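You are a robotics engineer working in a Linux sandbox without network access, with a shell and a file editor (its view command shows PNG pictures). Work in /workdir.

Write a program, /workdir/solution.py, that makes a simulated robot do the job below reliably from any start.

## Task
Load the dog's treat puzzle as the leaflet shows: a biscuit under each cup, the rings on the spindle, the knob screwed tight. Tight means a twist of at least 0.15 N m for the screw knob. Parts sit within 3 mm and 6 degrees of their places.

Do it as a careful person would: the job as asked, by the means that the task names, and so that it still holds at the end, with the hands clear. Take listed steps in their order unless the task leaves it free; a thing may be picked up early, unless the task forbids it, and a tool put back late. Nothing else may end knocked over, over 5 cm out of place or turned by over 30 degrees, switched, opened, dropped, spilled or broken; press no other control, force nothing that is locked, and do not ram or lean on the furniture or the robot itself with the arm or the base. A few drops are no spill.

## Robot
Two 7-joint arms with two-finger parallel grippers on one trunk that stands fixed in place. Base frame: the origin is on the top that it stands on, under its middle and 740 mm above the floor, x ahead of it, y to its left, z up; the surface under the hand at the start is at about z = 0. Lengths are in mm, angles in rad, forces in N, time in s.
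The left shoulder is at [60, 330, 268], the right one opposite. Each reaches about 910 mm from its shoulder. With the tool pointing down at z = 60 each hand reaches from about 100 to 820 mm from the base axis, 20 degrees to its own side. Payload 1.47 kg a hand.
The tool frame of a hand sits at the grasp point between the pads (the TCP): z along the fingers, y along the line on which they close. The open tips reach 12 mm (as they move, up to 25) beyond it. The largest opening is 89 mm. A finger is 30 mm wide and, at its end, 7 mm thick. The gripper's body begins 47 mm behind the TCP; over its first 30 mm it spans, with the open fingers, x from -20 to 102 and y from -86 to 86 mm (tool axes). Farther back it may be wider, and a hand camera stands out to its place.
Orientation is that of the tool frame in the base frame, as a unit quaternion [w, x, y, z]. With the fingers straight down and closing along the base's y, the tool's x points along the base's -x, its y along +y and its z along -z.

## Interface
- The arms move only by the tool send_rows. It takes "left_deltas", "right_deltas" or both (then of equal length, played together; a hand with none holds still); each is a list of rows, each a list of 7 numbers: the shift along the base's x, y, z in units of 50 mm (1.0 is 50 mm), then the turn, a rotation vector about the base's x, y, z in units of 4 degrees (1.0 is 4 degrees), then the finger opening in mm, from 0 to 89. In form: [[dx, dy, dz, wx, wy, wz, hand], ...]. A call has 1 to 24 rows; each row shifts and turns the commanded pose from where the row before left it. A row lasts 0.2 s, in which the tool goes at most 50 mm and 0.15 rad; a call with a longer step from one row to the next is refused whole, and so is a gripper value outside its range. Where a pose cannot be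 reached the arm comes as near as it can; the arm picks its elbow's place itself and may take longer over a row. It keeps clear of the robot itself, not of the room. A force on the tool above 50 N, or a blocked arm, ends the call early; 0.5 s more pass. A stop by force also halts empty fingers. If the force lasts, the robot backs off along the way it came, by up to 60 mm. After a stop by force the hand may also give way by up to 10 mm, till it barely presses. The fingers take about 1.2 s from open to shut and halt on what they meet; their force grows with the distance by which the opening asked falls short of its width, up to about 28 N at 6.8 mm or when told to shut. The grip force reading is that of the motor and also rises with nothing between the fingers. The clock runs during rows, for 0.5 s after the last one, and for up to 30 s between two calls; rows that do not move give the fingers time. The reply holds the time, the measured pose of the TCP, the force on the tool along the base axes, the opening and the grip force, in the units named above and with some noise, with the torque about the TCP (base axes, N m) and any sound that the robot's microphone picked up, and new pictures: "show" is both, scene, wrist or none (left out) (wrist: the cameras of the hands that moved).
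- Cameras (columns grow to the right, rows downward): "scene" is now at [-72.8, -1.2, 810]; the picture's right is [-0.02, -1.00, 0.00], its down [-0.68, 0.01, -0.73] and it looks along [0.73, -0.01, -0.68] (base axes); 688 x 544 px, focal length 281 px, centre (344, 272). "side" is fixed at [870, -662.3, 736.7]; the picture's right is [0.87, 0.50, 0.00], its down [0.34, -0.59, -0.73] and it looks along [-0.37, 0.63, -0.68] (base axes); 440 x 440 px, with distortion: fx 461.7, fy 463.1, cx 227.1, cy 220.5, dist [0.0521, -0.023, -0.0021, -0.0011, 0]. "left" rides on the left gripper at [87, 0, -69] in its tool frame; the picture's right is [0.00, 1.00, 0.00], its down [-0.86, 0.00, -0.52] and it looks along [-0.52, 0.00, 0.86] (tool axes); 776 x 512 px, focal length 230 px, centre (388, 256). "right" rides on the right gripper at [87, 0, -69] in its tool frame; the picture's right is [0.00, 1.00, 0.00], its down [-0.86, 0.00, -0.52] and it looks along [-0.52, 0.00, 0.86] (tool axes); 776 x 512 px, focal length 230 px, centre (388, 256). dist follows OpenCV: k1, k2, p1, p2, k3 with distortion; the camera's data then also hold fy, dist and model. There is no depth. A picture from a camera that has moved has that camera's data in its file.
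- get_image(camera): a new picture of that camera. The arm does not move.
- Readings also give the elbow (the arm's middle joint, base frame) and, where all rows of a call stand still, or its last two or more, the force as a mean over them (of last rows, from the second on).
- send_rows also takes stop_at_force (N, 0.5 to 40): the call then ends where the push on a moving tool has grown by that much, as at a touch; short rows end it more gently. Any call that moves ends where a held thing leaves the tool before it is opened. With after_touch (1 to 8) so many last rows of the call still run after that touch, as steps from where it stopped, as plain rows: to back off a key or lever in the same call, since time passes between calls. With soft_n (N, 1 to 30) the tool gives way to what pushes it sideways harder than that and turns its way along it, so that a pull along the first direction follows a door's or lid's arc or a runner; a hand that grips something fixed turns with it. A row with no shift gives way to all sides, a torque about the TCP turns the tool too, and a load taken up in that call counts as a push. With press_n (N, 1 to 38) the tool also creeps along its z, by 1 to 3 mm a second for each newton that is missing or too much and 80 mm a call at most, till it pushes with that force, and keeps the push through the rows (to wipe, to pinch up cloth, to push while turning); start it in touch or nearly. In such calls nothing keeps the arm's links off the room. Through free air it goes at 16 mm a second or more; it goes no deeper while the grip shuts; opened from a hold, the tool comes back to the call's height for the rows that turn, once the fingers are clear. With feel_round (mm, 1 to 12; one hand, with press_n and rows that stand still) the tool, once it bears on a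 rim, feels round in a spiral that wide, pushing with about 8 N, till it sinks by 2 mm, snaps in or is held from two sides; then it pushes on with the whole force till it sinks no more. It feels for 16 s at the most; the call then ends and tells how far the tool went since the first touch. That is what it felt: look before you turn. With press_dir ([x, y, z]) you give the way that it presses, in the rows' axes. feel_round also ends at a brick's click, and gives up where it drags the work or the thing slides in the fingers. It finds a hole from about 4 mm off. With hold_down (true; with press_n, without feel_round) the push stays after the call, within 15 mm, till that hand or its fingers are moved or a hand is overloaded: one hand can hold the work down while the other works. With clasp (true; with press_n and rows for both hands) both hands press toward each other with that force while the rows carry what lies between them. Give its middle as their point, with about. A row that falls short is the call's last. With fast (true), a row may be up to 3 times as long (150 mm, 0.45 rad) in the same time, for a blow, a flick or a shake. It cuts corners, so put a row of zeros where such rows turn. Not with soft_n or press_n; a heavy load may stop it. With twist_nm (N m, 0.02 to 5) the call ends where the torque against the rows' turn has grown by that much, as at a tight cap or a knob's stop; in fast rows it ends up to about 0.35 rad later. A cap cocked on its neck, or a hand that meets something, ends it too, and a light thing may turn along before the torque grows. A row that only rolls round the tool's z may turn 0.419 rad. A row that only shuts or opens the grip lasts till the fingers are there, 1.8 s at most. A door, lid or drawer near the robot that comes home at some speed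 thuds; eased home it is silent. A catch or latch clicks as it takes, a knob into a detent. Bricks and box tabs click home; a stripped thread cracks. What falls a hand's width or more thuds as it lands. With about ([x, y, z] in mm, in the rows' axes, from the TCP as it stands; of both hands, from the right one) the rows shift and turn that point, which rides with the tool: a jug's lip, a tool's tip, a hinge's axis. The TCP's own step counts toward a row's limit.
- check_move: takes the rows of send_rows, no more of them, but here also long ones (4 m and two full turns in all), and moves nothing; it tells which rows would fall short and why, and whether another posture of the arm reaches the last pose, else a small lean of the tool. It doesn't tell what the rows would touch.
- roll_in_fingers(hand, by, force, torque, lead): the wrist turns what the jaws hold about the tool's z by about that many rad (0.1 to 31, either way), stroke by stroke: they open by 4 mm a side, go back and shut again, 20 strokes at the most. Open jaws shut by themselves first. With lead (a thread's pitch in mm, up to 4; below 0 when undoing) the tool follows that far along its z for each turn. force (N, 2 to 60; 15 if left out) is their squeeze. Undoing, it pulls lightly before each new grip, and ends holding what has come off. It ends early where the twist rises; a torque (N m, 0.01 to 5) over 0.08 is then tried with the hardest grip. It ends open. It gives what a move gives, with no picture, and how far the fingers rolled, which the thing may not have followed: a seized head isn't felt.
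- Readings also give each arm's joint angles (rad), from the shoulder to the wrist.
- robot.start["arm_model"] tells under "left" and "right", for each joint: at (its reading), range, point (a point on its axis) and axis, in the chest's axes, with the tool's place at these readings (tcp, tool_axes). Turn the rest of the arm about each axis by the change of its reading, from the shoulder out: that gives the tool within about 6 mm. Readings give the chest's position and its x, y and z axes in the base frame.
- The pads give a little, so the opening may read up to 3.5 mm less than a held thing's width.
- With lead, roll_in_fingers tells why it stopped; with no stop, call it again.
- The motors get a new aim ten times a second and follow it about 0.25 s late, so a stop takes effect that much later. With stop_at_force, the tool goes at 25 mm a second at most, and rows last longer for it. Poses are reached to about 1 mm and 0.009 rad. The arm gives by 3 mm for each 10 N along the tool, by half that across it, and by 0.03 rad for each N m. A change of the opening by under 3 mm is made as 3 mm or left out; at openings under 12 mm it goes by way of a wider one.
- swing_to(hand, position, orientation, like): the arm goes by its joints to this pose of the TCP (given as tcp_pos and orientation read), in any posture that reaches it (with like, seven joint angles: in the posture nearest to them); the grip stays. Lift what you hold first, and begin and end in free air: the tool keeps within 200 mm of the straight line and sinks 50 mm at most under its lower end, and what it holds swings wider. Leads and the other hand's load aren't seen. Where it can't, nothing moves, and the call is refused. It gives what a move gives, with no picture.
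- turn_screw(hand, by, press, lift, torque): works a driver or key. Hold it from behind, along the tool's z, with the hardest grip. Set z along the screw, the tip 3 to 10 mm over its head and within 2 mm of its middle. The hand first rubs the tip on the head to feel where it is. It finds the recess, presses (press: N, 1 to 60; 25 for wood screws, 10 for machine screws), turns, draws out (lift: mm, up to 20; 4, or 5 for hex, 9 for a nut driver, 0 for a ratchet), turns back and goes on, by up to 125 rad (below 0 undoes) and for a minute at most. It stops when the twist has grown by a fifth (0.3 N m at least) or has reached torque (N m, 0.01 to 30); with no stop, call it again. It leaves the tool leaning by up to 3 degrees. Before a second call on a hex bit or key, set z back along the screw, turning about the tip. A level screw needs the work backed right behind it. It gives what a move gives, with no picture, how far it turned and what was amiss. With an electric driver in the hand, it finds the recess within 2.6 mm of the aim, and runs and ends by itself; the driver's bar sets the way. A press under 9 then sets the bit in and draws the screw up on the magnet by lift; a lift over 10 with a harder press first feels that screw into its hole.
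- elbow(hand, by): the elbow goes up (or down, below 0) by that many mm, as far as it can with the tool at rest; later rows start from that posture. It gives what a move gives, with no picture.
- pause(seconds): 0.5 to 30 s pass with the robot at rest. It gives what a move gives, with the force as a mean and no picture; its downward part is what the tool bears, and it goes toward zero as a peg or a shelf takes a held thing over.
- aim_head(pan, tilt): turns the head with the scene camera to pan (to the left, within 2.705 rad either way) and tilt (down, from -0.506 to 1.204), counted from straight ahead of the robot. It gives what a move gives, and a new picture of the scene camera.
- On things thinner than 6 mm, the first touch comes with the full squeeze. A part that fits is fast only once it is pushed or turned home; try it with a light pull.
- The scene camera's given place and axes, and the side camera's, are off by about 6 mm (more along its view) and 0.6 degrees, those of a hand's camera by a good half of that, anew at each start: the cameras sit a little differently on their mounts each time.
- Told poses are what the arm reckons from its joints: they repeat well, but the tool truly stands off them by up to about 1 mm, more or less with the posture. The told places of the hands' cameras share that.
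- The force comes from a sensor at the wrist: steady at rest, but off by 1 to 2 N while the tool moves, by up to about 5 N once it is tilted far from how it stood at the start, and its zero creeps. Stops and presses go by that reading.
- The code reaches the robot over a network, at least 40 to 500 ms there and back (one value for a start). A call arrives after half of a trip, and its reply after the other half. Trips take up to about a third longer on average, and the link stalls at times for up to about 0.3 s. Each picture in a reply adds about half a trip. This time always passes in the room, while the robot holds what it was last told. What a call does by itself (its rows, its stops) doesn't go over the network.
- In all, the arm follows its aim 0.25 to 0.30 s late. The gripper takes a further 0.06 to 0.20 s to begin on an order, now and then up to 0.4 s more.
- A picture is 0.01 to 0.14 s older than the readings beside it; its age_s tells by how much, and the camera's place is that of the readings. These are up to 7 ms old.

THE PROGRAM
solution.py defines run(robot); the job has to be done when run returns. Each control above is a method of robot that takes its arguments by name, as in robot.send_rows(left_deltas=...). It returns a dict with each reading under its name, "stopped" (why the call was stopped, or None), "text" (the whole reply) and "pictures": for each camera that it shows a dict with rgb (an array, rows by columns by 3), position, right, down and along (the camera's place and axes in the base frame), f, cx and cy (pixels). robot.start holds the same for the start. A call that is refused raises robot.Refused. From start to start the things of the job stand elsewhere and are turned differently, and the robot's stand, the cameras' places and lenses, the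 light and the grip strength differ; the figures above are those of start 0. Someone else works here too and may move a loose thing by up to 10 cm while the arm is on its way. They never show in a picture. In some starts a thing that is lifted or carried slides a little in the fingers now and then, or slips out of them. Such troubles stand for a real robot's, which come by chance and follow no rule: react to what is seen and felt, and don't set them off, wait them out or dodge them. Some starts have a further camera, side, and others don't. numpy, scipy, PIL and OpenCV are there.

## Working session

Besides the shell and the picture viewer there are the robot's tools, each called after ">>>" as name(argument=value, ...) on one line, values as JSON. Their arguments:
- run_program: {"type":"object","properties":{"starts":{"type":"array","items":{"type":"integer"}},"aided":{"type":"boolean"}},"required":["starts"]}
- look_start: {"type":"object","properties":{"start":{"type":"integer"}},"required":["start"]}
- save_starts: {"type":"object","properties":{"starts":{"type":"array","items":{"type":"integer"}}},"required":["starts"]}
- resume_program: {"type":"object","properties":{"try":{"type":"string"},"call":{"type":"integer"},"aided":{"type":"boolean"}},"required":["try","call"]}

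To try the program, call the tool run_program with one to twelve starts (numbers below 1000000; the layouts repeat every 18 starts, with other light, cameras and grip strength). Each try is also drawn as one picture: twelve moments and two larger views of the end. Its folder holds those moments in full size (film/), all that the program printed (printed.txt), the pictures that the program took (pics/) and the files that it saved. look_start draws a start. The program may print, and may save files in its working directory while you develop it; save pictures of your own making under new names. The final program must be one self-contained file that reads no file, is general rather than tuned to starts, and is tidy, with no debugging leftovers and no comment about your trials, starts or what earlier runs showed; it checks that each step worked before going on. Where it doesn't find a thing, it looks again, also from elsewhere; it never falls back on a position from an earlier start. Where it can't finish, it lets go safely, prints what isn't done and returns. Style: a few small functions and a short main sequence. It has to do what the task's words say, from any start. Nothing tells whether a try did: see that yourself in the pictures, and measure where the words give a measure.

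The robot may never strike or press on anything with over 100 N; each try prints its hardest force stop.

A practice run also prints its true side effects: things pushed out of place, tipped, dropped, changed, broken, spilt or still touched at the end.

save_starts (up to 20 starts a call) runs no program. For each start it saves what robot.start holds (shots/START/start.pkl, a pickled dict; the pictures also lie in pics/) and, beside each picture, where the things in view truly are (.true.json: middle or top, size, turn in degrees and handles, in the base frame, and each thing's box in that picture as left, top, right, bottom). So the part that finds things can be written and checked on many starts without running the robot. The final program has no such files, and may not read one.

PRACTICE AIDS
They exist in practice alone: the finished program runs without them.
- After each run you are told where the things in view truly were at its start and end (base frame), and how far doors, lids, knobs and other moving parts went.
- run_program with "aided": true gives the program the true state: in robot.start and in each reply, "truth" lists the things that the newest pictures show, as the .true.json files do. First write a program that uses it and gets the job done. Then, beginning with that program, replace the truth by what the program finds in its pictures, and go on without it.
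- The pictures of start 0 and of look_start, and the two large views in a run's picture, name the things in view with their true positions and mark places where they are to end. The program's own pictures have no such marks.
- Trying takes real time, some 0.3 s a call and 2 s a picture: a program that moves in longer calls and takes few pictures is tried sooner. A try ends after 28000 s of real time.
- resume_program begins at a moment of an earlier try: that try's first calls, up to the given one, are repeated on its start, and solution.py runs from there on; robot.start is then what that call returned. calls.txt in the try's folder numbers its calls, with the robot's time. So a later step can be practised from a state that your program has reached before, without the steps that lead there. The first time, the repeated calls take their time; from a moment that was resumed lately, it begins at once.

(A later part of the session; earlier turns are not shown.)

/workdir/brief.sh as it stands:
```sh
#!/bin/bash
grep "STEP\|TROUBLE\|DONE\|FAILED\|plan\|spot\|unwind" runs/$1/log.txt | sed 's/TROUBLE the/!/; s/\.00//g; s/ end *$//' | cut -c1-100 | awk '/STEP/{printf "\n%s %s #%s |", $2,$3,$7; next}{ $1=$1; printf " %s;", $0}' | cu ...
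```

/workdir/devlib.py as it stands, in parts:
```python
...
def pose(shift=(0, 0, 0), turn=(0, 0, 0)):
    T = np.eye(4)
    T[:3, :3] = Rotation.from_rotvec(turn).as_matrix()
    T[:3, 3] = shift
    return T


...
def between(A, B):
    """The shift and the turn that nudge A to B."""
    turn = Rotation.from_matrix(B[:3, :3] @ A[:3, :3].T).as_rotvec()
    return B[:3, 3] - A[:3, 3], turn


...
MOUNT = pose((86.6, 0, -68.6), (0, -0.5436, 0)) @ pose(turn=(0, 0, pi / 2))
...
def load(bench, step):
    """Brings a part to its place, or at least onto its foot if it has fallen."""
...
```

```bash
cd /workdir; cat runs/023_start31/log.txt | cut -c1-200; cat runs/023_start31/calls.txt; ./brief.sh 023_start21; grep -n "calibrated\|   board" runs/023_start21/log.txt | cut -c1-120 | awk 'NR<=8 || NR%3==0' | head -70
```

```text
calib v1 [457.47 -94.92 -8.41] 0.73
calib v2 [506.30 -104.39 -8.82] 0.74
calib v3 [503.90 -109.07 -8.67] 0.76
calib v4 [506.22 -112.44 -8.35] 0.70
calibrated [-3.76 -5.57 -8.20] [-1.71 1.42 -6.93] board [505.68 -106.41] 9.36 rms [25.87 4.93 1.13 1.46]
END 36.40
1 5.3 s send_rows
2 6.5 s elbow
3 9.3 s send_rows
4 10.2 s send_rows
5 15.3 s send_rows
6 16.3 s send_rows
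7 21.3 s send_rows
8 22.2 s send_rows
9 27.2 s send_rows
10 28.1 s send_rows
11 34.6 s send_rows
12 36.4 s elbow

marrow biscuit #0 | plan 0.22 right [215 0] (0 14 0) gap 14.67;
marrow biscuit #0 | plan 0.27 right [215 0] (0 14 0) gap 14.34;
marrow biscuit #0 | plan 0.30 right [215 0] (0 14 0) gap 14.80;
marrow biscuit #0 | plan 0.10 right [165 0] (0 14 0) gap 17.42;
red cup #0 | plan 0.08 left [155 0] (0 14 0) gap 20.96;
yellow cup #0 | plan 0.19 left [190 0] (0 14 0) gap 18.61;
green cup #0 | plan 0.13 left [185 0] (0 14 0) gap 16.86; ! green cup does not go in [548.50 50.33 80.53];
green cup #1 | plan 0.12 left [185 0] (0 14 0) gap 18.01;
blue cup #0 | plan 0.07 left [185 0] (0 14 0) gap 26.65;
ring biscuit #0 | plan 0.12 right [190 0] (0 14 0) gap 15.95;
chew ring #0 | plan 4.13 left [120 0] (-10 7 0) gap 4.14; ! chew ring does not go in [466.50 -13.27 68.13];
chew ring #1 | plan 6.55 left [118.84 48] (10 14 0) gap 14.48 end -24; spot 17.17 [458.91 201.61 31.68] 115;
chew ring #2 | plan 0.12 left [180 0] (0 14 0) gap 18.64; ! chew ring does not go in [478.70 -28.07 109.83];
chew ring #3 | plan 0.13 left [185 0] (0 14 0) gap 19.72;
ring biscuit #0 | plan 0.07 right [170 0] (0 14 0) gap 31.13;
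chew ring #0 | plan 0.11 left [175 0] (0 14 0) gap 16.54; ! left arm fell short [466.60 -22.17 124.63]; ! left arm fell short [466.10 -21.37 137.63];
chew ring #1 | plan 8.64 right [149.93 -12] (-15 14 3) gap 5.18 end 48; spot 20.43 [455 -318.45 20.50] -90;
chew ring #2 | plan 0.07 right [180 0] (0 14 0) gap 35.92;
screw knob #0 | plan 0.08 left [180 0] (0 14 0) gap 19.52; ! screw knob does not go in [472.70 -10.57 124.13];
screw knob #1 | plan 0.09 left [180 0] (0 14 0) gap 19.46; ! screw knob does not go in [473.70 -3.77 111.53];
screw knob #2 | plan 0.08 left [180 0] (0 14 0) gap 20.51; ! screw knob does not go in [458.90 4.23 110.83];
screw knob #3 | plan 0.08 left [180 0] (0 14 0) gap 21.65; ! screw knob does not go in [454.20 7.93 115.93];
screw knob #4 | plan 0.08 left [180 0] (0 14 0) gap 22.19;
screw knob #5 | TROUBLE no screw knob is to be seen [579.11 164.59 199.76];
screw knob #6 | TROUBLE no screw knob is to be seen [580.02 163.90 199.95];
screw knob #7 | TROUBLE no screw knob is to be seen [581.13 162.86 199.96];
5:calibrated [0.00 5.28 2.79] [-0.40 -0.13 -0.07] board [480.40 -22.72] -159.29 rms [0.18 0.07 0.13 0.13]
6:calibrated [-0.01 5.25 2.79] [-0.41 -0.12 -0.07] board [480.40 -22.72] -159.29 rms [0.18 0.07 0.13 0.13]
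7:calibrated [-0.01 5.25 2.79] [-0.41 -0.12 -0.08] board [480.40 -22.72] -159.29 rms [0.18 0.07 0.13 0.13]
22:calibrated [0.89 0.66 1.22] [-0.02 -0.19 -0.14] board [480.55 -23.87] -159.95 rms [0.23 0.10 0.09 0.04]
23:calibrated [0.89 0.65 1.22] [-0.02 -0.19 -0.14] board [480.55 -23.88] -159.95 rms [0.21 0.10 0.09 0.04]
24:calibrated [0.89 0.65 1.22] [-0.02 -0.19 -0.13] board [480.55 -23.88] -159.95 rms [0.21 0.10 0.09 0.04]
42:   board v14 [480.51 -23.20 -0.27] [-0.06 0.04 -0.05] like 0.74
45:   board v15 [480.50 -22.96 -0.19] [-0.03 0.07 -0.01] like 0.75
49:   board v16 [480.60 -22.86 -0.29] [-0.09 -0.03 0.01] like 0.73
66:   board v23 [481.14 -24.20 -0.29] [-0.02 -0.03 0.02] like 0.79
84:   board v30 [480.03 -23.22 -0.04] [-0.09 -0.02 -0.01] like 0.83
101:   board v37 [480.62 -24.27 0.13] [-0.11 0.01 0.07] like 0.79
111:   board v40 [480.41 -24.72 -0.10] [-0.28 -0.02 -0.09] like 0.64
120:   board v46 [480.41 -23.40 0.07] [0.00 -0.07 0.01] like 0.67
136:   board v53 [480.28 -23.96 0.11] [0.02 0.02 0.04] like 0.68
154:   board v56 [480.30 -23.17 -0.18] [-0.09 0.07 -0.07] like 0.65
170:   board v63 [480.00 -22.45 0.35] [0.17 -0.20 -0.02] like 0.78
190:   board v71 [477.46 -24.40 -0.05] [-0.06 0.00 0.07] like 0.78
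204:   board v74 [476.60 -24.80 -0.14] [-0.02 0.02 0.13] like 0.78
219:   board v77 [476.02 -25.22 -0.21] [-0.01 -0.01 0.00] like 0.79
242:   board v86 [475.99 -25.30 -0.18] [-0.05 -0.01 0.01] like 0.77
257:   board v89 [475.46 -25.41 -0.11] [-0.01 0.00 -0.01] like 0.79
274:   board v96 [475.43 -24.65 0.39] [-0.04 -0.03 0.04] like 0.79
288:   board v99 [475.57 -24.21 0.27] [0.05 -0.05 -0.02] like 0.79
309:   board v106 [475.85 -25.26 1.04] [-0.03 -0.07 0.59] like 0.51
317:   board v108 [474.94 -25.49 -0.08] [-0.10 0.02 -0.09] like 0.77
334:   board v115 [474.90 -24.56 -0.10] [0.09 0.00 -0.01] like 0.83
355:   board v118 [475.17 -24.92 -0.13] [0.17 -0.02 -0.04] like 0.75
373:   board v121 [474.80 -24.61 -0.13] [0.08 -0.04 0.02] like 0.70
398:   board v136 [474.94 -24.85 0.07] [0.07 -0.01 -0.01] like 0.82
413:   board v139 [475.34 -24.63 -0.20] [0.16 -0.01 -0.04] like 0.71
428:   board v142 [475.23 -24.60 -0.15] [0.17 -0.02 -0.00] like 0.70
454:   board v151 [475.04 -24.74 0.06] [0.09 0.01 -0.03] like 0.80
469:   board v154 [475.30 -24.73 -0.43] [0.21 0.01 0.02] like 0.75
489:   board v161 [474.26 -24.67 -0.74] [0.02 -0.09 -0.01] like 0.57
496:   board v163 [474.98 -25.52 0.01] [-0.06 0.08 -0.02] like 0.80
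514:   board v170 [474.87 -25.08 0.03] [0.12 -0.02 -0.01] like 0.81
529:   board v173 [475.25 -25.06 -0.05] [0.19 -0.04 -0.01] like 0.75
566:   board v188 [475.23 -25.86 -0.09] [-0.01 0.03 -0.42] like 0.78
583:   board v195 [475.14 -25.09 0.10] [0.06 0.01 0.67] like 0.77
598:   board v198 [473.62 -24.60 1.09] [-0.02 0.01 -0.12] like 0.37
611:   board v200 [471.43 -21.28 0.29] [-0.03 -0.02 -0.18] like 0.71
618:   board v202 [473.84 -16.09 1.78] [-0.04 0.01 0.11] like 0.30
640:   board v210 [477.34 -13.09 0.06] [0.07 -0.03 0.01] like 0.79
655:   board v213 [476.11 -13.18 0.86] [0.04 -0.02 -0.09] like 0.81
662:   board v215 [476.28 -8.83 -0.58] [0.02 -0.03 0.01] like 0.23
674:   board v217 [476.43 -3.92 -0.13] [-0.03 -0.03 0.01] like 0.61
699:   board v226 [475.63 -4.13 0.10] [0.05 0.01 -0.02] like 0.80
714:   board v229 [475.59 -4.02 -0.28] [0.03 -0.03 -0.33] like 0.27
719:   board v230 [471.83 -0.63 0.19] [0.05 0.02 -0.16] like 0.81
731:   board v232 [461.99 4.32 -0.30] [-0.04 -0.01 -0.37] like 0.72
749:   board v235 [460.49 3.96 -0.10] [0.07 0.08 0.33] like 0.72
765:   board v244 [460.34 3.79 0.07] [0.07 -0.02 0.00] like 0.79
786:   board v247 [457.13 6.19 0.10] [0.04 -0.02 -0.18] like 0.78
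811:   board v256 [455.59 7.60 0.09] [0.08 -0.01 -0.01] like 0.81
821:   board v259 [455.35 7.75 -0.03] [0.09 0.04 0.05] like 0.70
914:   board v383 [455.65 6.83 -0.45] [-0.08 0.03 -0.00] like 0.74
```

```bash
cd /workdir; sed -n '160,215p' runs/023_start21/log.txt | cut -c1-200
```

```text
  plan 0.19 left [190.00 0.00] (0.00 14.00 0.00) gap 18.61 end 
  pre v60 [437.56 242.90 4.34] [-0.03 0.09 -0.07] like 0.74 TRUE [-0.58 -1.90 -0.34] tilt 0
  grip 19.70 17.40 [0.80 0.00 56.39] (0.20 -0.20 0.50)
   held v61 [-0.02 0.12 0.25] [-0.07 3.34 -0.59] like 0.48 0.48 w 19.70 17.30 TRUE [-1.96 0.97 -0.16] tilt 0
   board v61 [480.10 -22.51 0.38] [0.12 -0.17 0.03] like 0.72
   off [-1.22 1.10 -21.23] [0.18 0.04 0.32]
   held v62 [-0.02 0.27 -1.39] [-0.06 2.11 1.34] like 0.44 0.44 w 19.70 17.00 TRUE [-1.98 0.52 -0.12] tilt 0
   board v62 [480.07 -22.42 0.41] [0.15 -0.15 0.00] like 0.79
   off [-1.79 1.58 -0.25] [-0.32 0.05 0.29]
   held v63 [-0.02 0.25 -1.26] [-0.02 2.36 1.17] like 0.44 0.44 w 19.70 16.90 TRUE [-1.87 1.11 -0.33] tilt 0
   board v63 [480.00 -22.45 0.35] [0.17 -0.20 -0.02] like 0.78
   off [-0.47 0.04 -0.20] [0.16 0.03 -0.21]
   stop stopped in row 9 (left hand): the force on the tool changed by as much as was asked; the c [402.40 -95.67 82.83] (0.70 -1.20 1.20)
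  insert gap 5.97 [0.48 -0.02 -5.97] (0.70 -1.20 1.20) 19.70 16.90
   stop stopped in row 2 (left hand): it sank and bears again, or is held from two sides; the comm [399.10 -97.97 77.53] (-2.60 -0.40 2.40)
  felt (stopped in row 2 (left hand): it sank and bears again, or is held from two sides; the commanded pose is now the measured one)
   stop stopped in row 3 (left hand): the force on the tool changed by as much as was asked; the c [399.20 -98.17 77.63] (-1.70 -0.30 1.90)
  insert gap 0.77 [-0.10 0.20 -0.77] (-1.70 -0.30 1.90) 19.70 16.30
   board v64 [478.91 -23.03 1.11] [0.10 -0.06 -0.35] like 0.29
   board v64 [477.04 -23.47 0.18] [0.04 -0.19 0.36] like 0.64
   locate (v64 v65) yellow cup [400.82 -97.36 45.30] moved [1.20 -0.39 0.84] tilt 0.87 like 0.55 TRUE [-0.82 -1.64 -0.30] tilt 0
   locate (v64 v65 v66 v67) yellow cup [400.83 -97.31 45.08] moved [1.21 -0.34 0.62] tilt 0.99 like 0.60 TRUE [-0.83 -1.69 -0.08] tilt 0
  check [1.21 -0.34 0.62] 0.99
STEP green cup (-98 -42 20.60) 0 t 458.50 j1 (0.89 0.26)
   locate (v68 v69) green cup [441.99 307.70 28.31] moved [-0.07 1.06 0.21] tilt 1.10 like 0.70 TRUE [0.01 -1.70 -0.31] tilt 0
   tray v68 parts tray [479.30 273.40 0.00] 0.00 0.96
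  plan 0.13 left [185.00 0.00] (0.00 14.00 0.00) gap 16.86 end 
  pre v70 [441.98 307.56 4.29] [0.04 -0.07 0.14] like 0.74 TRUE [0.00 -1.58 -0.29] tilt 0
  grip 19.70 19.20 [0.40 0.00 56.64] (0.50 -0.30 0.70)
   held v71 [-1.69 0.05 -3.98] [-0.03 -2.41 -0.52] like 0.42 0.56 w 19.70 19.50 TRUE [-2.04 1.51 -0.34] tilt 1
   board v71 [477.46 -24.40 -0.05] [-0.06 0.00 0.07] like 0.78
   off [-1.72 0.85 -26.19] [-1.52 -0.87 -0.77]
   held v72 [-0.01 0.04 0.26] [0.06 0.25 -0.36] like 0.49 0.49 w 19.70 19.60 TRUE [-1.61 1.50 4.00] tilt 2
   board v72 [477.45 -24.48 -0.14] [-0.01 -0.00 0.01] like 0.77
   off [-2.44 1.97 -0.62] [0.18 0.01 0.10]
   held v73 [-0.01 0.06 0.29] [0.07 0.28 -0.19] like 0.52 0.52 w 19.70 20.10 TRUE [-1.58 0.68 3.72] tilt 2
   board v73 [477.40 -24.45 -0.16] [-0.02 0.01 -0.00] like 0.78
   off [0.11 -0.43 -0.39] [0.16 0.01 0.10]
   stop stopped in row 10 (left hand): the force on the tool changed by as much as was asked; the  [552.20 50.53 78.93] (1.30 -1.10 1.00)
  insert gap 5.87 [1.80 -0.79 -5.87] (1.30 -1.10 1.00) 19.70 19.30
  felt ()
   stop stopped in row 3 (left hand): the force on the tool changed by as much as was asked; the c [552.00 48.23 77.53] (0.30 -0.10 1.00)
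  insert gap 4.47 [-0.10 -0.20 -4.47] (0.30 -0.10 1.00) 19.70 19.20
   held v74 [0.00 -0.04 1.02] [0.03 0.40 0.31] like 0.44 0.44 w 19.70 19.10 TRUE [-1.55 0.90 3.65] tilt 0
   board v74 [476.60 -24.80 -0.14] [-0.02 0.02 0.13] like 0.78
   off [-1.17 2.46 4.70] [-0.29 -0.33 -0.30]
   held v75 [0.00 0.37 -0.25] [0.14 -1.07 0.78] like 0.41 0.41 w 19.70 19.70 TRUE [-1.43 1.12 3.49] tilt 0
   board v75 [476.56 -24.75 -0.16] [-0.02 -0.01 -0.01] like 0.79
   off [-0.09 0.11 -0.11] [-0.02 0.03 0.00]
   stop stopped in row 7 (left hand): the force on the tool changed by as much as was asked; the c [550.90 50.03 81.43] (0.80 -0.20 0.20)
  insert gap 8.33 [2.11 -0.44 -8.33] (0.80 -0.20 0.20) 19.70 20.40
   stop stopped in row 2 (left hand): it sank and bears again, or is held from two sides; the comm [551.60 50.63 78.13] (1.10 -0.70 0.80)
  felt (stopped in row 2 (left hand): it sank and bears again, or is held from two sides; the commanded pose is now the measured one)
   stop stopped in row 3 (left hand): the force on the tool changed by as much as was asked; the c [551.60 50.13 77.83] (1.00 -1.30 0.10)
  insert gap 4.73 [0.00 0.50 -4.73] (1.00 -1.30 0.10) 19.70 19.50
   held v76 [-0.01 0.17 0.41] [-0.03 0.22 0.07] like 0.52 0.52 w 19.70 20.10 TRUE [-1.43 1.70 3.78] tilt 3
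```

```bash
cd /workdir; sed -n '296,345p' runs/023_start21/log.txt | cut -c1-200
```

```text
   stop stopped in row 4 (left hand): the force on the tool changed by as much as was asked; the c [366.70 -17.77 75.83] (0.80 -2.20 1.90)
  insert gap 2.38 [0.00 0.20 -2.38] (0.80 -2.20 1.90) 19.70 19.40
   board v101 [474.93 -23.97 -0.38] [0.18 -0.24 0.08] like 0.71
   locate (v101 v102) blue cup [368.32 -18.47 43.47] moved [0.08 0.84 -0.32] tilt 1.70 like 0.61 TRUE [-2.32 -0.53 1.53] tilt 0
  check [0.08 0.84 -0.32] 1.70
STEP ring biscuit (0 0 26.50) 0 t 760.60 j1 (0.65 0.26)
   locate (v103 v104) ring biscuit [436.69 -295.02 10.03] moved [0.82 -0.85 1.05] tilt 0.76 like 0.80 TRUE [-0.69 0.02 -0.03] tilt 0
   tray v103 treat tray [456.00 -342.10 0.00] 0.00 0.97
  plan 0.12 right [190.00 0.00] (0.00 14.00 0.00) gap 15.95 end 
  pre v105 [436.57 -294.97 4.03] [-0.10 0.05 -0.02] like 0.76 TRUE [-0.57 -0.03 -0.03] tilt 0
   squeeze 39.40 41.50 4.20
  grip 41.50 4.20 [0.73 0.00 26.52] (-0.10 0.20 0.60)
   held v106 [-0.02 -0.08 -0.20] [-0.06 0.33 0.01] like 0.58 0.58 w 41.50 4.20 TRUE [-0.83 -0.18 -0.13] tilt 1
   board v106 [475.85 -25.26 1.04] [-0.03 -0.07 0.59] like 0.51
   board v106 [475.11 -25.67 -0.25] [-0.05 0.02 -0.03] like 0.80
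   off [0.50 -1.74 -9.02] [-0.50 0.54 -0.00]
   held v107 [-0.02 -0.09 -0.23] [-0.05 0.22 0.00] like 0.55 0.55 w 41.50 4.30 TRUE [-1.58 -0.21 -0.39] tilt 0
   board v107 [475.10 -25.52 -0.26] [-0.06 0.02 0.03] like 0.82
   off [-0.25 -0.20 0.24] [0.21 0.31 -0.00]
   stop stopped in row 12 (right hand): the force on the tool changed by as much as was asked; the [474.72 -24.78 53.16] (0.00 0.20 0.40)
  insert gap 0.39 [-0.20 -1.06 -0.39] (0.00 0.20 0.40) 41.50 4.40
   board v108 [474.94 -25.49 -0.08] [-0.10 0.02 -0.09] like 0.77
   locate (v108 v109) ring biscuit [475.27 -24.59 33.36] moved [0.32 0.83 0.95] tilt 0.36 like 0.78 TRUE [-1.27 -0.41 -0.36] tilt 0
  check [0.32 0.83 0.95] 0.36
STEP chew ring (0 0 38.50) 0 t 821.50 j1 (0.22 0.64)
   locate (v110 v111) chew ring [519.93 160.43 8.32] moved [-0.34 -0.83 -1.42] tilt 0.69 like 0.77 TRUE [-0.93 -0.43 1.68] tilt 0
   tray v110 parts tray [480.00 272.70 0.00] -0.50 0.85
  plan 4.13 left [120.00 0.00] (-10.00 7.00 0.00) gap 4.14 end 
  pre v112 [519.98 160.89 4.37] [0.03 0.47 2.08] like 0.72 TRUE [-0.98 -0.89 -0.37] tilt 0
   squeeze 46.60 48.40 3.90
  grip 48.40 3.90 [9.82 0.00 25.35] (0.80 -1.00 1.90)
   held v113 [-0.02 -0.09 -1.54] [0.05 2.66 -0.03] like 0.43 0.43 w 48.40 4.30 TRUE [-2.03 0.86 0.20] tilt 1
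   board v113 [474.66 -24.53 -0.12] [0.04 0.02 0.72] like 0.82
   off [-1.63 1.17 -10.29] [2.08 2.01 -0.00]
   held v114 [-0.01 -0.09 0.01] [0.00 0.07 -0.00] like 0.42 0.42 w 48.40 3.70 TRUE [-2.19 1.73 1.38] tilt 3
   board v114 [475.01 -24.75 0.03] [0.10 -0.00 -0.01] like 0.83
   off [-1.81 1.40 -0.16] [-0.25 0.05 0.00]
   held v115 [-0.01 -0.05 -0.01] [0.02 0.07 -0.02] like 0.44 0.44 w 48.40 3.40 TRUE [-1.73 1.69 1.00] tilt 3
   board v115 [474.90 -24.56 -0.10] [0.09 0.00 -0.01] like 0.83
   off [-0.52 0.15 0.12] [0.26 0.04 -0.00]
   stop stopped in row 6 (left hand): the force on the tool changed by as much as was asked; the c [466.30 -17.27 116.63] (0.80 -0.50 0.70)
  insert gap 53.98 [1.94 -1.81 -53.98] (0.80 -0.50 0.70) 48.40 3.40
   stop stopped in row 2 (left hand): it sank and bears again, or is held from two sides; the comm [467.10 -18.77 106.63] (1.50 -1.40 1.10)
  felt (stopped in row 2 (left hand): it sank and bears again, or is held from two sides; the commanded pose is now the measured one)
   stop stopped in row 2 (left hand): the force on the tool changed by as much as was asked; the c [467.20 -18.77 106.33] (1.50 -1.10 0.40)
  insert gap 43.68 [-0.10 0.00 -43.68] (1.50 -1.10 0.40) 48.40 4.50
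   held v116 [1.62 -0.07 -2.52] [0.19 15.39 -0.57] like 0.23 0.62 w 48.40 3.90 TRUE [-1.69 0.87 0.09] tilt 14
   board v116 [474.81 -24.75 0.27] [0.09 -0.01 0.03] like 0.84
   off [2.44 -2.41 9.98] [10.36 12.21 -0.00]
   held v117 [-0.02 0.12 0.12] [-0.09 -0.06 0.47] like 0.60 0.60 w 48.40 3.80 TRUE [-2.05 1.33 2.00] tilt 1
```

```bash
cd /workdir; cat > t6.py <<'E'
from devlib import *
import pickle,glob,sys
def rows(run):
    for f in sorted(glob.glob(f'runs/{run}/v*.pkl')):
        d=pickle.load(open(f,'rb')); r=d['reply']; s=d['side']; p=r['pictures'][s]
        told=pose(p['position']); told[:3,:3]=Rotation.from_matrix(np.array([p['right'],p['down'],p['along']]).T).as_matrix()
        w,x,y,z=r[s+'_orientation']; T=pose(r[s+'_tcp_pos'],Rotation.from_quat((x,y,z,w)).as_rotvec())
        V=told@inv(MOUNT); sh,tu=between(T,V)
        yield f[-7:-4],s,np.degrees(np.arctan2(-T[0,1],T[1,1])),sh,sh@T[:3,:3],np.degrees(tu@T[:3,:3])
if __name__=='__main__':
  for n,s,yaw,a,b,c in rows(sys.argv[1]):
    if int(n)<12 or 58<int(n)<64 or 70<int(n)<74: print(n,s,'%.0f'%yaw,'base',a,'tool',b,'turn',c)
  for run in sys.argv[2:]:
    R=list(rows(run))
    for side in ('left','right'):
        a=np.array([r[3] for r in R if r[1]==side]); b=np.array([r[4] for r in R if r[1]==side])
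        print(run,side,'base',a.mean(0),a.std(0),'tool',b.mean(0),b.std(0))
E
python3 t6.py 023_start21 023_start21 023_start12 023_start19 023_start27 023_start33 017_start0 017_start2 017_start5 017_start35
```

```text
001 left 70 base [ 0.36 -0.11 -0.7 ] tool [-0.02 -0.38  0.7 ] turn [ 0.07 -0.    0.  ]
002 left 130 base [ 0.99  0.48 -0.95] tool [ 0.27 -1.07  0.94] turn [ 0.1   0.04 -0.01]
003 left -170 base [ 1.39  1.25 -1.22] tool [ 1.59 -0.98  1.22] turn [-0.05  0.13  0.02]
004 left -120 base [ 0.71  2.09 -1.04] tool [ 2.16 -0.42  1.03] turn [-0.01  0.07 -0.04]
005 left 171 base [ 1.6   0.73 -1.29] tool [ 1.47 -0.97  1.28] turn [0.07 0.03 0.01]
006 right -70 base [0.03 0.71 0.34] tool [ 0.65  0.28 -0.34] turn [-0.16  0.01  0.02]
007 right -130 base [0.29 0.5  0.17] tool [ 0.57 -0.1  -0.17] turn [-0.04  0.03  0.02]
008 right 170 base [ 0.65  0.42 -0.01] tool [ 0.57 -0.52  0.02] turn [0.04 0.07 0.04]
009 right 120 base [0.28 0.43 0.37] tool [-0.23 -0.46 -0.37] turn [ 0.13  0.06 -0.03]
010 right 176 base [0.6  0.41 0.05] tool [ 0.58 -0.45 -0.05] turn [0.03 0.14 0.01]
011 right -180 base [ 0.41  0.53 -0.08] tool [ 0.41 -0.53  0.07] turn [0.06 0.15 0.04]
059 left 161 base [ 1.33  0.72 -0.85] tool [ 1.02 -1.12  0.85] turn [ 0.03  0.12 -0.02]
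060 left -170 base [ 1.16  1.15 -0.98] tool [ 1.34 -0.93  0.99] turn [-0.01  0.1   0.08]
061 left 104 base [ 0.72 -0.15 -1.08] tool [ 0.32 -0.67  1.08] turn [0.08 0.05 0.  ]
062 left 104 base [ 0.69  0.34 -0.84] tool [-0.15 -0.75  0.84] turn [ 0.16  0.04 -0.03]
063 left 105 base [ 0.65  0.17 -0.95] tool [-0.   -0.67  0.94] turn [0.08 0.03 0.05]
071 left 135 base [ 0.99  0.06 -0.77] tool [ 0.65 -0.73  0.78] turn [ 0.12  0.06 -0.06]
072 left 134 base [ 0.99  0.25 -0.78] tool [ 0.48 -0.88  0.8 ] turn [0.02 0.07 0.03]
073 left 134 base [ 1.19  0.17 -0.85] tool [ 0.67 -0.97  0.88] turn [0.03 0.05 0.03]
023_start21 left base [ 1.17  0.47 -0.98] [0.2  0.36 0.22] tool [ 0.82 -0.98  0.96] [0.39 0.16 0.17]
023_start21 right base [0.52 0.53 0.26] [0.18 0.16 0.16] tool [ 0.71 -0.16 -0.24] [0.2  0.23 0.17]
023_start12 left base [ 1.42  0.41 -0.51] [0.15 0.15 0.15] tool [ 0.94 -0.97  0.56] [0.39 0.42 0.17]
023_start12 right base [0.82 0.01 0.27] [0.16 0.17 0.15] tool [ 0.72  0.23 -0.26] [0.24 0.32 0.16]
023_start19 left base [ 0.26 -1.39 -0.54] [0.17 0.16 0.15] tool [0.83 0.98 0.56] [0.5  0.35 0.18]
023_start19 right base [-0.17 -0.8   0.31] [0.16 0.16 0.15] tool [-0.47  0.55 -0.34] [0.34 0.23 0.17]
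023_start27 left base [-0.26 -0.91 -0.11] [0.14 0.14 0.15] tool [0.22 0.8  0.11] [0.45 0.22 0.15]
023_start27 right base [-0.39 -0.34  0.42] [0.17 0.15 0.17] tool [-0.42  0.16 -0.43] [0.18 0.27 0.17]
023_start33 left base [ 0.24 -1.2  -0.42] [0.16 0.17 0.15] tool [0.72 0.87 0.43] [0.4  0.32 0.16]
023_start33 right base [-0.12 -0.66  0.3 ] [0.16 0.19 0.14] tool [-0.3   0.49 -0.33] [0.32 0.24 0.16]
017_start0 left base [ 1.13 -1.13 -0.68] [0.16 0.15 0.21] tool [1.39 0.38 0.68] [0.38 0.61 0.22]
017_start0 right base [ 0.5 -0.9  0.2] [0.16 0.16 0.16] tool [ 0.17  0.94 -0.21] [0.39 0.23 0.16]
017_start2 left base [ 0.24  1.08 -0.2 ] [0.18 0.15 0.16] tool [-0.29 -0.96  0.19] [0.46 0.23 0.16]
017_start2 right base [ 0.29  0.56 -0.02] [0.14 0.17 0.16] tool [ 0.42 -0.36  0.03] [0.24 0.28 0.17]
017_start5 left base [ 1.19 -0.89 -0.55] [0.17 0.16 0.17] tool [1.33 0.14 0.57] [0.35 0.57 0.21]
017_start5 right base [ 0.51 -0.78  0.28] [0.19 0.15 0.13] tool [ 0.13  0.85 -0.29] [0.36 0.21 0.14]
017_start35 left base [ 0.07 -1.17 -0.39] [0.16 0.16 0.17] tool [0.55 0.9  0.43] [0.45 0.26 0.19]
017_start35 right base [-0.34 -0.52  0.29] [0.18 0.16 0.19] tool [-0.43  0.31 -0.31] [0.29 0.26 0.19]
```

```bash
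cd /workdir; cat > t7.py <<'E'
from devlib import *
import pickle,glob,sys,os
def data(r,s):
    p=r['pictures'][s]
    told=pose(p['position']); told[:3,:3]=Rotation.from_matrix(np.array([p['right'],p['down'],p['along']]).T).as_matrix()
    w,x,y,z=r[s+'_orientation']; T=pose(r[s+'_tcp_pos'],Rotation.from_quat((x,y,z,w)).as_rotvec())
    return T,between(T,told@inv(MOUNT))[0]
for run in sys.argv[1:]:
    D=[pickle.load(open(f,'rb')) for f in sorted(glob.glob(f'runs/{run}/v*.pkl'))[:110]]
    st=run.split('start')[1]
    S0=pickle.load(open(f'shots/{st}/start.pkl','rb')) if os.path.exists(f'shots/{st}/start.pkl') else None
    for side in ('left','right'):
        R=[data(d['reply'],side) for d in D if d['side']==side]
        if len(R)<5: continue
        A=np.vstack([np.hstack([np.eye(2),T[:2,:2]]) for T,_ in R]); y=np.concatenate([s[:2] for _,s in R])
        x=np.linalg.lstsq(A,y,rcond=None)[0]
        print(run,side,'base',x[:2],'tool',x[2:],'res %.2f'%(y-A@x).std(),'start',data(S0,side)[1] if S0 else '')
E
ls shots | tr '\n' ' '; python3 t7.py 023_start21 023_start12 023_start19 023_start27 023_start33 017_start0 017_start2 017_start5 017_start35 016_start3 017_start22 017_start25
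```

```text
0 1 10 11 12 13 14 15 16 17 18 19 2 20 21 22 23 24 25 26 27 28 29 3 30 31 32 33 34 35 4 5 6 7 8 9 023_start21 left base [0.33 1.  ] tool [ 1.05 -0.04] res 0.15 start [-1.1   1.33 -0.67]
023_start21 right base [0.38 0.43] tool [ 0.19 -0.01] res 0.15 start [0.32 0.72 0.46]
023_start12 left base [1.32 0.32] tool [ 0.07 -0.13] res 0.15 start [ 1.24 -0.04 -0.35]
023_start12 right base [ 0.93 -0.14] tool [-0.05 -0.17] res 0.15 start [ 0.84 -0.24  0.22]
023_start19 left base [ 0.17 -1.36] tool [ 0.1  -0.01] res 0.17 start [ 0.23 -1.38 -0.46]
023_start19 right base [-0.16 -0.92] tool [ 0.06 -0.13] res 0.16 start [-0.25 -0.95  0.54]
023_start27 left base [-0.38 -0.88] tool [ 0.14 -0.03] res 0.13 start [-0.36 -0.97 -0.27]
023_start27 right base [-0.53 -0.31] tool [0.14 0.1 ] res 0.15 start [-0.51 -0.41  0.29]
023_start33 left base [ 0.18 -1.12] tool [0.09 0.04] res 0.16 start [ 0.21 -1.33 -0.29]
023_start33 right base [-0.16 -0.8 ] tool [ 0.09 -0.13] res 0.17 start [-0.21 -0.88  0.29]
017_start0 left base [ 1.17 -0.98] tool [0.05 0.15] res 0.15 start [ 1.22 -0.9  -0.7 ]
017_start0 right base [ 0.36 -0.9 ] tool [0.14 0.05] res 0.16 start [-0.16 -0.99  0.45]
017_start2 left base [0.17 1.12] tool [ 0.08 -0.  ] res 0.16 start [ 0.26  1.27 -0.35]
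017_start2 right base [0.4  0.54] tool [-0.11 -0.06] res 0.15 start [0.61 0.6  0.12]
017_start5 left base [ 1.17 -0.74] tool [0.1  0.12] res 0.17 start [ 1.17 -0.95 -0.72]
017_start5 right base [ 0.53 -0.83] tool [ 0.01 -0.04] res 0.17 start [ 0.16 -0.74  0.17]
017_start35 left base [-0.08 -1.19] tool [ 0.14 -0.1 ] res 0.16 start [-0.04 -1.32 -0.72]
017_start35 right base [-0.34 -0.72] tool [ 0.09 -0.19] res 0.16 start [-0.46 -0.63  0.13]
016_start3 left base [ 1.07 -0.36] tool [ 0.16 -0.01] res 0.16 start [ 0.94 -0.53 -0.67]
016_start3 right base [ 0.51 -0.42] tool [0.04 0.13] res 0.15 start [ 0.48 -0.62  0.14]
017_start22 left base [-0.9   1.17] tool [ 0.01 -0.25] res 0.17 start [-0.98  0.76 -0.57]
017_start22 right base [-0.23  0.86] tool [ 0.13 -0.23] res 0.14 start [-0.2   0.5   0.13]
017_start25 left base [1.48 0.09] tool [ 0.1  -0.09] res 0.15 start [ 1.49 -0.07 -0.36]
017_start25 right base [ 1.  -0.3] tool [ 0.02 -0.04] res 0.16 start [ 0.78 -0.49  0.22]
```

>>> save_starts(starts=[21,19,27,31,33])

```text
shots/21: start.pkl, pics/000_scene.true.json, pics/000_right.true.json, pics/000_left.true.json, pics/000_side.true.json
shots/19: start.pkl, pics/000_scene.true.json, pics/000_right.true.json, pics/000_left.true.json, pics/000_side.true.json
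shots/27: start.pkl, pics/000_scene.true.json, pics/000_right.true.json, pics/000_left.true.json, pics/000_side.true.json
shots/31: start.pkl, pics/000_scene.true.json, pics/000_right.true.json, pics/000_left.true.json, pics/000_side.true.json
shots/33: start.pkl, pics/000_scene.true.json, pics/000_right.true.json, pics/000_left.true.json, pics/000_side.true.json
```

```bash
cd /workdir; cat shots/21/pics/000_left.json; echo; cat shots/3/pics/000_left.json; echo; python3 - <<'E'
import pickle,numpy as np
from devlib import *
for st in range(36):
    r=pickle.load(open(f'shots/{st}/start.pkl','rb')); o=[]
    for s in ('left','right'):
        p=r['pictures'][s]
        told=pose(p['position']); told[:3,:3]=Rotation.from_matrix(np.array([p['right'],p['down'],p['along']]).T).as_matrix()
        w,x,y,z=r[s+'_orientation']; T=pose(r[s+'_tcp_pos'],Rotation.from_quat((x,y,z,w)).as_rotvec())
        M=inv(T)@told; o+= [M[:3,3],np.degrees(between(MOUNT,M)[1]),round(p['f'],1),p['cx'],p['cy']]
    print(st,*o)
print([k for k in r]); print([k for k in p]); print(r['text'][:1500])
E
```

```text
{"position": [288.5, 110.3, 390.4], "right": [0.0004, 1.0, 0.0009], "down": [0.8551, -0.0007, 0.5185], "along": [0.5185, 0.0006, -0.8551], "f": 229.6, "cx": 388.0, "cy": 256.0, "age_s": 0.047}
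{"position": [295.0, 92.3, 393.7], "right": [0.0, 1.0, -0.0005], "down": [0.8563, 0.0002, 0.5165], "along": [0.5165, -0.0003, -0.8563], "f": 229.6, "cx": 388.0, "cy": 256.0, "age_s": 0.031}
0 [ 85.3   -1.17 -68.  ] [-0.05  0.07 -0.14] 229.6 388.0 256.0 [ 86.66  -1.03 -69.17] [ 0.02  0.08 -0.04] 229.6 388.0 256.0
1 [ 85.8   1.1 -67.9] [-0.04 -0.01  0.06] 229.6 388.0 256.0 [ 85.86   0.16 -69.07] [-0.05  0.01 -0.03] 229.6 388.0 256.0
2 [ 86.3    1.13 -68.3 ] [-0.08  0.04 -0.03] 229.6 388.0 256.0 [ 86.    0.6 -68.7] [-0.08 -0.01  0.06] 229.6 388.0 256.0
3 [ 85.6  -0.5 -68. ] [ 0.02  0.05 -0.  ] 229.6 388.0 256.0 [ 86.   -0.6 -68.9] [0.01 0.1  0.  ] 229.6 388.0 256.0
4 [ 85.34   0.5  -67.73] [ 0.02 -0.01  0.03] 229.6 388.0 256.0 [ 85.76   0.03 -68.77] [0.05 0.1  0.02] 229.6 388.0 256.0
5 [ 85.36  -0.9  -67.97] [ 0.07  0.06 -0.02] 229.6 388.0 256.0 [ 86.36  -0.77 -68.87] [ 0.03  0.07 -0.04] 229.6 388.0 256.0
6 [ 85.3    0.09 -68.  ] [-0.18 -0.11 -0.04] 229.6 388.0 256.0 [ 85.86   0.2  -68.97] [-0.14 -0.06  0.02] 229.6 388.0 256.0
7 [ 87.7    1.24 -67.8 ] [-0.02  0.01  0.1 ] 229.6 388.0 256.0 [ 87.04   0.96 -68.93] [-0.03 -0.06  0.05] 229.6 388.0 256.0
8 [ 85.3  -0.1 -68.3] [-0.02  0.01 -0.01] 229.6 388.0 256.0 [ 86.2  -0.5 -68.8] [-0.02 -0.02  0.02] 229.6 388.0 256.0
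9 [ 85.66   0.7  -67.97] [ 0.14  0.19 -0.03] 229.6 388.0 256.0 [ 85.86   0.2  -68.87] [ 0.06  0.2  -0.  ] 229.6 388.0 256.0
10 [ 86.7    1.23 -68.2 ] [-0.06 -0.07  0.03] 229.6 388.0 256.0 [ 86.4    0.36 -68.8 ] [-0.08 -0.03  0.04] 229.6 388.0 256.0
11 [ 86.73  -1.24 -68.23] [ 0.01 -0.05  0.03] 229.6 388.0 256.0 [ 87.1   -0.37 -69.1 ] [-0.04 -0.03  0.07] 229.6 388.0 256.0
12 [ 85.4   0.2 -68.2] [ 0.01 -0.03  0.15] 229.6 388.0 256.0 [ 85.7   0.  -68.9] [0.07 0.05 0.11] 229.6 388.0 256.0
13 [ 87.5    1.02 -68.4 ] [-0.03 -0.02 -0.02] 229.6 388.0 256.0 [ 87.     0.39 -68.9 ] [-0.1  -0.03 -0.03] 229.6 388.0 256.0
14 [ 87.3   1.1 -68.1] [ 0.08  0.06 -0.07] 229.6 388.0 256.0 [ 86.86   0.74 -69.07] [ 0.15 -0.   -0.06] 229.6 388.0 256.0
15 [ 87.6   -0.08 -68.  ] [ 0.01 -0.01 -0.07] 229.6 388.0 256.0 [ 87.4   0.4 -68.8] [0.   0.06 0.03] 229.6 388.0 256.0
16 [ 85.06   0.23 -68.07] [-0.04  0.05  0.02] 229.6 388.0 256.0 [ 86.36  -0.07 -68.57] [ 0.02 -0.02  0.01] 229.6 388.0 256.0
17 [ 88.     0.32 -68.4 ] [-0.01 -0.02 -0.01] 229.6 388.0 256.0 [ 87.    0.3 -68.9] [-0.04 -0.01  0.08] 229.6 388.0 256.0
18 [ 87.9  -0.3 -68.1] [-0.03 -0.01  0.12] 229.6 388.0 256.0 [ 87.4   0.2 -69.1] [-0.05 -0.01  0.07] 229.6 388.0 256.0
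19 [ 86.4   -1.23 -68.1 ] [ 0.07 -0.03  0.04] 229.6 388.0 256.0 [ 86.94  -0.91 -69.02] [ 0.06 -0.07 -0.02] 229.6 388.0 256.0
20 [ 85.6  -0.2 -68.3] [ 0.08 -0.05  0.06] 229.6 388.0 256.0 [ 86.36  -0.67 -69.07] [ 0.11  0.02 -0.04] 229.6 388.0 256.0
21 [ 87.8   1.3 -67.8] [-0.05 -0.09  0.02] 229.6 388.0 256.0 [ 86.4    0.63 -68.9 ] [ 0.02 -0.1  -0.07] 229.6 388.0 256.0
22 [ 87.6   1.  -68. ] [-0.02 -0.02  0.18] 229.6 388.0 256.0 [ 86.76   0.7  -68.77] [-0.01  0.03  0.14] 229.6 388.0 256.0
23 [ 88.2    0.52 -68.  ] [ 0.14  0.   -0.07] 229.6 388.0 256.0 [ 87.14   0.61 -68.73] [ 0.06 -0.06 -0.08] 229.6 388.0 256.0
24 [ 86.    1.1 -68.3] [ 0.06 -0.04 -0.06] 229.6 388.0 256.0 [ 86.1    0.23 -69.1 ] [ 0.06 -0.09 -0.1 ] 229.6 388.0 256.0
25 [ 85.16   0.1  -68.17] [ 0.13 -0.05  0.  ] 229.6 388.0 256.0 [ 86.    -0.51 -68.6 ] [ 0.02 -0.15 -0.02] 229.6 388.0 256.0
26 [ 86.01  -1.04 -68.18] [-0.01 -0.04  0.05] 229.6 388.0 256.0 [ 86.67  -0.75 -68.97] [-0.02 -0.04  0.02] 229.6 388.0 256.0
27 [ 86.9  -0.9 -68.4] [-0.02  0.05  0.07] 229.6 388.0 256.0 [ 87.1   -0.47 -68.9 ] [-0.04  0.01 -0.01] 229.6 388.0 256.0
28 [ 86.5    1.23 -68.2 ] [-0.1   0.05 -0.07] 229.6 388.0 256.0 [ 86.7    0.19 -69.2 ] [-0.1  -0.02 -0.1 ] 229.6 388.0 256.0
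29 [ 87.1   -1.35 -68.2 ] [-0.1   0.14 -0.08] 229.6 388.0 256.0 [ 87.1   -0.83 -69.1 ] [-0.13  0.12  0.03] 229.6 388.0 256.0
30 [ 87.7   -0.18 -68.1 ] [-0.1  -0.06 -0.02] 229.6 388.0 256.0 [ 87.5    0.16 -69.2 ] [-0.13 -0.03  0.05] 229.6 388.0 256.0
31 [ 87.1   -0.17 -67.8 ] [-0.01 -0.04  0.05] 229.6 388.0 256.0 [ 87.2   -0.07 -69.  ] [ 0.01 -0.06 -0.01] 229.6 388.0 256.0
32 [ 85.9   -0.76 -68.3 ] [0.02 0.03 0.  ] 229.6 388.0 256.0 [ 86.4   -0.61 -68.9 ] [-0.02  0.04  0.01] 229.6 388.0 256.0
33 [ 86.4   -1.27 -68.3 ] [ 0.12 -0.01 -0.05] 229.6 388.0 256.0 [ 86.8   -0.87 -68.9 ] [ 0.04  0.01 -0.02] 229.6 388.0 256.0
34 [ 87.74   1.2  -67.92] [-0.04 -0.12 -0.01] 229.6 388.0 256.0 [ 86.76   0.73 -68.97] [-0.05  0.01 -0.07] 229.6 388.0 256.0
35 [ 86.56  -1.3  -67.97] [-0.08  0.06  0.07] 229.6 388.0 256.0 [ 87.   -0.7 -68.8] [-0.16  0.05  0.08] 229.6 388.0 256.0
['stopped', 'text', 'clock', 'left_tcp_pos', 'left_orientation', 'left_contact_force', 'left_moment', 'left_width', 'left_grasp_force', 'left_joint angles', 'left_elbow', 'right_tcp_pos', 'right_orientation', 'right_contact_force', 'right_moment', 'right_width', 'right_grasp_force', 'right_joint angles', 'right_elbow', 'chest position', 'chest axes', 'head pan, tilt', 'pictures', 'arm_model']
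['position', 'right', 'down', 'along', 'f', 'cx', 'cy', 'age_s', 'rgb']
clock: 0.0
left_tcp_pos: [449.1, 114.8, 273.6]
left_orientation: [0.001, 0.0, 1.0, 0.0]
left_contact_force: [0.0, -0.1, 0.0]
left_moment: [0.01, 0.0, 0.0]
left_width: 88.9
left_grasp_force: 0.1
left_joint angles: [0.555, -0.112, -0.047, 2.033, -0.005, 1.218, -2.632]
left_elbow: [77.8, 322.1, 564.9]
right_tcp_pos: [416.9, -200.8, 257.3]
right_orientation: [0.0, 0.0, 1.0, 0.0]
right_contact_force: [0.0, 0.0, 0.0]
right_moment: [0.01, 0.0, 0.0]
right_width: 88.9
right_grasp_force: 0.0
right_joint angles: [1.398, -0.546, -0.881, 2.262, -0.433, 1.276, -2.414]
right_elbow: [78.0, -459.1, 536.0]
chest position: [0.0, 0.1, 268.1]
chest axes: [[1.0, -0.0004, 0.0], [0.0004, 1.0, 0.0], [0.0, 0.0, 1.0]]
head pan, tilt: [-0.049, 0.885]
```

```bash
cd /workdir; sed -n '476,500p;575,600p' runs/023_start21/log.txt | grep -v "   board" | cut -c1-170; echo ...; sed -n '800,835p' runs/023_start21/log.txt | grep -v "   board" | cut -c1-170
```

```text
  felt ()
  insert gap -1.35 [-0.20 0.40 1.35] (-0.70 -0.60 6.00) 48.40 4.30
   locate (v156 v157) chew ring [475.67 -25.32 44.17] moved [0.75 -0.65 -0.06] tilt 0.53 like 0.80 TRUE [-0.67 -1.68 0.83] tilt 0
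  check [0.75 -0.65 -0.06] 0.53
STEP ring biscuit (0 0 50.50) 0 t 1185.20 j1 (0.49 0.18)
   locate (v158 v159) ring biscuit [413.85 -371.77 10.42] moved [1.06 -0.72 1.14] tilt 0.87 like 0.83 TRUE [-0.85 -0.23 -0.42] tilt 0
   tray v158 treat tray [456.00 -342.10 0.00] 0.00 0.99
  plan 0.07 right [170.00 0.00] (0.00 14.00 0.00) gap 31.13 end 
  pre v160 [413.75 -371.74 3.97] [-0.08 0.02 -0.44] like 0.77 TRUE [-0.75 -0.26 0.03] tilt 0
   squeeze 39.40 41.50 4.10
  grip 41.50 4.10 [0.13 0.00 24.98] (-0.20 1.00 0.80)
   held v161 [-0.02 -0.03 -0.62] [-0.05 -0.21 -0.00] like 0.60 0.60 w 41.50 3.40 TRUE [-0.82 0.08 -0.59] tilt 0
   off [-1.35 -0.19 -10.05] [-0.26 0.14 -0.00]
   held v162 [-0.02 -0.03 -0.55] [-0.06 -0.21 -0.00] like 0.59 0.59 w 41.50 4.30 TRUE [-1.58 0.11 -0.71] tilt 0
   off [0.90 -0.69 0.41] [0.14 -0.27 -0.00]
   held v163 [-0.02 -0.12 -0.59] [0.01 -0.23 0.00] like 0.59 0.59 w 41.50 3.70 TRUE [-1.62 0.13 -0.56] tilt 0
   off [-0.02 0.49 0.66] [-0.34 0.21 0.00]
   stop stopped in row 16 (right hand): the force on the tool changed by as much as was asked; the [475.12 -25.78 75.56] (-0.20 1.00 0.50)
  insert gap 0.07 [-0.12 0.27 -0.07] (-0.20 1.00 0.50) 41.50 4.10
  check [0.01 -0.21 0.13] 0.82
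STEP screw knob (0 0 74.50) 0 t 1464.80 j1 (0.19 0.94)
   locate (v192 v193) screw knob [521.17 349.70 17.84] moved [0.15 -0.08 -0.67] tilt 1.81 like 0.63 TRUE [-0.17 -1.70 0.16] tilt 0
   tray v192 parts tray [480.00 273.40 0.00] 0.50 0.84
  plan 0.08 left [180.00 0.00] (0.00 14.00 0.00) gap 19.52 end 
  pre v194 [521.42 349.56 4.39] [0.13 -0.13 0.59] like 0.57 TRUE [-0.42 -1.56 -0.39] tilt 0
  grip 36.00 18.30 [0.19 0.00 28.04] (1.30 -0.40 1.50)
   held v195 [-0.03 0.26 -3.57] [-0.07 -1.80 -0.03] like 0.53 0.53 w 36.00 18.00 TRUE [-2.54 1.44 0.55] tilt 0
   off [-3.06 2.02 -12.92] [-1.03 -1.05 0.00]
   held v196 [-0.01 -0.08 -0.33] [-0.04 -0.62 -0.02] like 0.56 0.56 w 36.00 18.20 TRUE [-2.98 1.26 3.65] tilt 2
   off [-2.94 1.80 0.29] [-0.02 -0.06 0.00]
   held v197 [-0.01 -0.04 -0.27] [-0.09 -0.52 -0.05] like 0.56 0.56 w 36.00 18.10 TRUE [-1.96 1.24 3.59] tilt 2
   off [-0.44 0.36 -0.47] [-0.03 -0.06 0.00]
   stop stopped in row 5 (left hand): the force on the tool changed by as much as was asked; the c [472.70 -23.37 119.33] (1.00 -0.30 2.10)
  insert gap 20.30 [1.65 -0.85 -20.30] (1.00 -0.30 2.10) 36.00 18.40
   stop stopped in row 2 (left hand): it sank and bears again, or is held from two sides; the comm [471.10 -23.17 113.53] (1.60 -0.40 2.50)
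  felt (stopped in row 2 (left hand): it sank and bears again, or is held from two sides; the commanded pose is now the measured one)
   stop stopped in row 3 (left hand): the force on the tool changed by as much as was asked; the c [471.10 -23.17 113.53] (1.20 -0.50 2.20)
  insert gap 14.50 [0.00 0.00 -14.50] (1.20 -0.50 2.20) 35.70 17.60
   held v198 [-0.01 0.03 0.19] [-0.07 -2.70 -0.08] like 0.60 0.60 w 35.70 17.30 TRUE [-1.62 0.81 3.57] tilt 0
   off [-2.73 3.71 0.96] [0.49 0.66 0.00]
...
   stop stopped in row 10 (left hand): the force on the tool changed by as much as was asked; the  [525.20 346.33 32.93] (1.10 -0.80 2.30)
   locate (v249 v250) screw knob [455.50 7.25 98.02] moved [-0.12 -0.30 0.54] tilt 0.60 like 0.00 TRUE [71.50 337.75 -80.02] tilt 0
   locate (v249 v250 v251 v252) screw knob [454.89 8.04 98.44] moved [-0.73 0.49 0.96] tilt 0.97 like 0.00 TRUE [72.11 336.96 -80.44] tilt 0
STEP screw knob (0 0 74.50) 4 t 1976.90 j1 (0.42 0.37)
   locate (v253 v254) screw knob [526.62 346.37 17.72] moved [0.51 -0.02 -0.28] tilt 1.26 like 0.66 TRUE [0.38 -1.37 0.28] tilt 0
   tray v253 parts tray [480.00 273.40 0.00] 0.00 0.91
  plan 0.08 left [180.00 0.00] (0.00 14.00 0.00) gap 22.19 end 
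  pre v255 [526.72 346.27 3.74] [0.08 -0.10 0.14] like 0.57 TRUE [0.28 -1.28 0.26] tilt 0
  grip 34.80 16.60 [1.02 -0.00 26.18] (1.20 -0.60 1.80)
   held v256 [-5.71 0.21 5.05] [-0.04 -23.78 -0.11] like 0.27 0.40 w 34.80 16.50 TRUE [-1.97 0.74 -0.94] tilt 0
   off [-7.59 5.42 -5.54] [-16.31 -17.60 0.00]
   held v257 [-0.01 -0.06 -1.17] [0.00 -1.85 0.03] like 0.39 0.39 w 34.80 16.50 TRUE [-1.66 1.46 -6.40] tilt 24
   off [-2.85 1.66 -0.60] [0.25 0.24 -0.00]
   held v258 [-0.01 -0.07 -1.04] [0.03 -1.62 0.21] like 0.40 0.40 w 34.80 17.60 TRUE [-1.72 1.54 -6.84] tilt 24
   off [0.03 -0.40 -0.14] [0.24 -0.26 0.00]
   stop stopped in row 10 (left hand): the force on the tool changed by as much as was asked; the  [446.80 14.73 116.83] (1.30 0.10 1.50)
  insert gap 11.66 [2.63 -1.17 -11.66] (1.30 0.10 1.50) 34.80 16.70
   locate (v259 v260) screw knob [455.05 7.47 97.51] moved [-0.36 -0.14 0.04] tilt 0.47 like 0.00 TRUE [1431.95 -2173.47 -819.51] tilt 90
   locate (v259 v260 v261 v262) screw knob [455.64 7.57 98.84] moved [0.24 -0.04 1.37] tilt 0.67 like 0.00 TRUE [1433.36 -2185.57 -820.84] tilt 90
STEP screw knob (0 0 74.50) 5 t 2031.50 j1 (0.38 0.37)
   cand v263 screw knob [511.47 78.24 37.77] 115.00 0.31 TRUE [1377.53 -2256.24 -759.77] tilt 90
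   locate (v264 v265) screw knob [501.03 66.06 29.15] moved [-10.44 -12.18 -8.62] tilt 0.93 like 0.09 TRUE [1387.97 -2244.06 -751.15] tilt 90
   locate (v264 v265 v266 v267) screw knob [500.19 66.20 28.25] moved [-11.28 -12.04 -9.52] tilt 0.80 like 0.08 TRUE [1388.81 -2244.20 -750.25] tilt 90
   cand v269 screw knob [356.25 -40.31 37.60] 90.00 0.33 TRUE [1532.75 -2137.69 -759.60] tilt 90
   cand v269 screw knob [540.74 2.17 38.43] 90.00 0.42 TRUE [1348.26 -2180.17 -760.43] tilt 90
   locate (v270 v271) screw knob [543.31 5.81 31.41] moved [2.58 3.63 -7.02] tilt 90.46 like 0.31 TRUE [1345.69 -2183.81 -753.41] tilt 90
   locate (v270 v271 v272 v273) screw knob [541.32 2.13 35.81] moved [0.58 -0.04 -2.62] tilt 90.11 like 0.27 TRUE [1347.68 -2180.13 -757.81] tilt 90
   locate (v274 v275) screw knob [332.83 -32.73 45.27] moved [-23.42 7.59 7.68] tilt 60.56 like 0.43 TRUE [1556.17 -2145.27 -767.27] tilt 90
   locate (v274 v275 v276 v277) screw knob [356.04 -40.94 36.27] moved [-0.21 -0.62 -1.32] tilt 90.24 like 0.22 TRUE [1532.96 -2137.06 -758.27] tilt 90
   cand v279 screw knob [534.96 122.04 21.92] 60.01 0.45 TRUE [1354.04 -2300.04 -743.92] tilt 90
   locate (v280 v281) screw knob [547.27 112.48 14.45] moved [12.31 -9.56 -7.47] tilt 1.03 like 0.11 TRUE [1341.73 -2290.48 -736.45] tilt 90
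```

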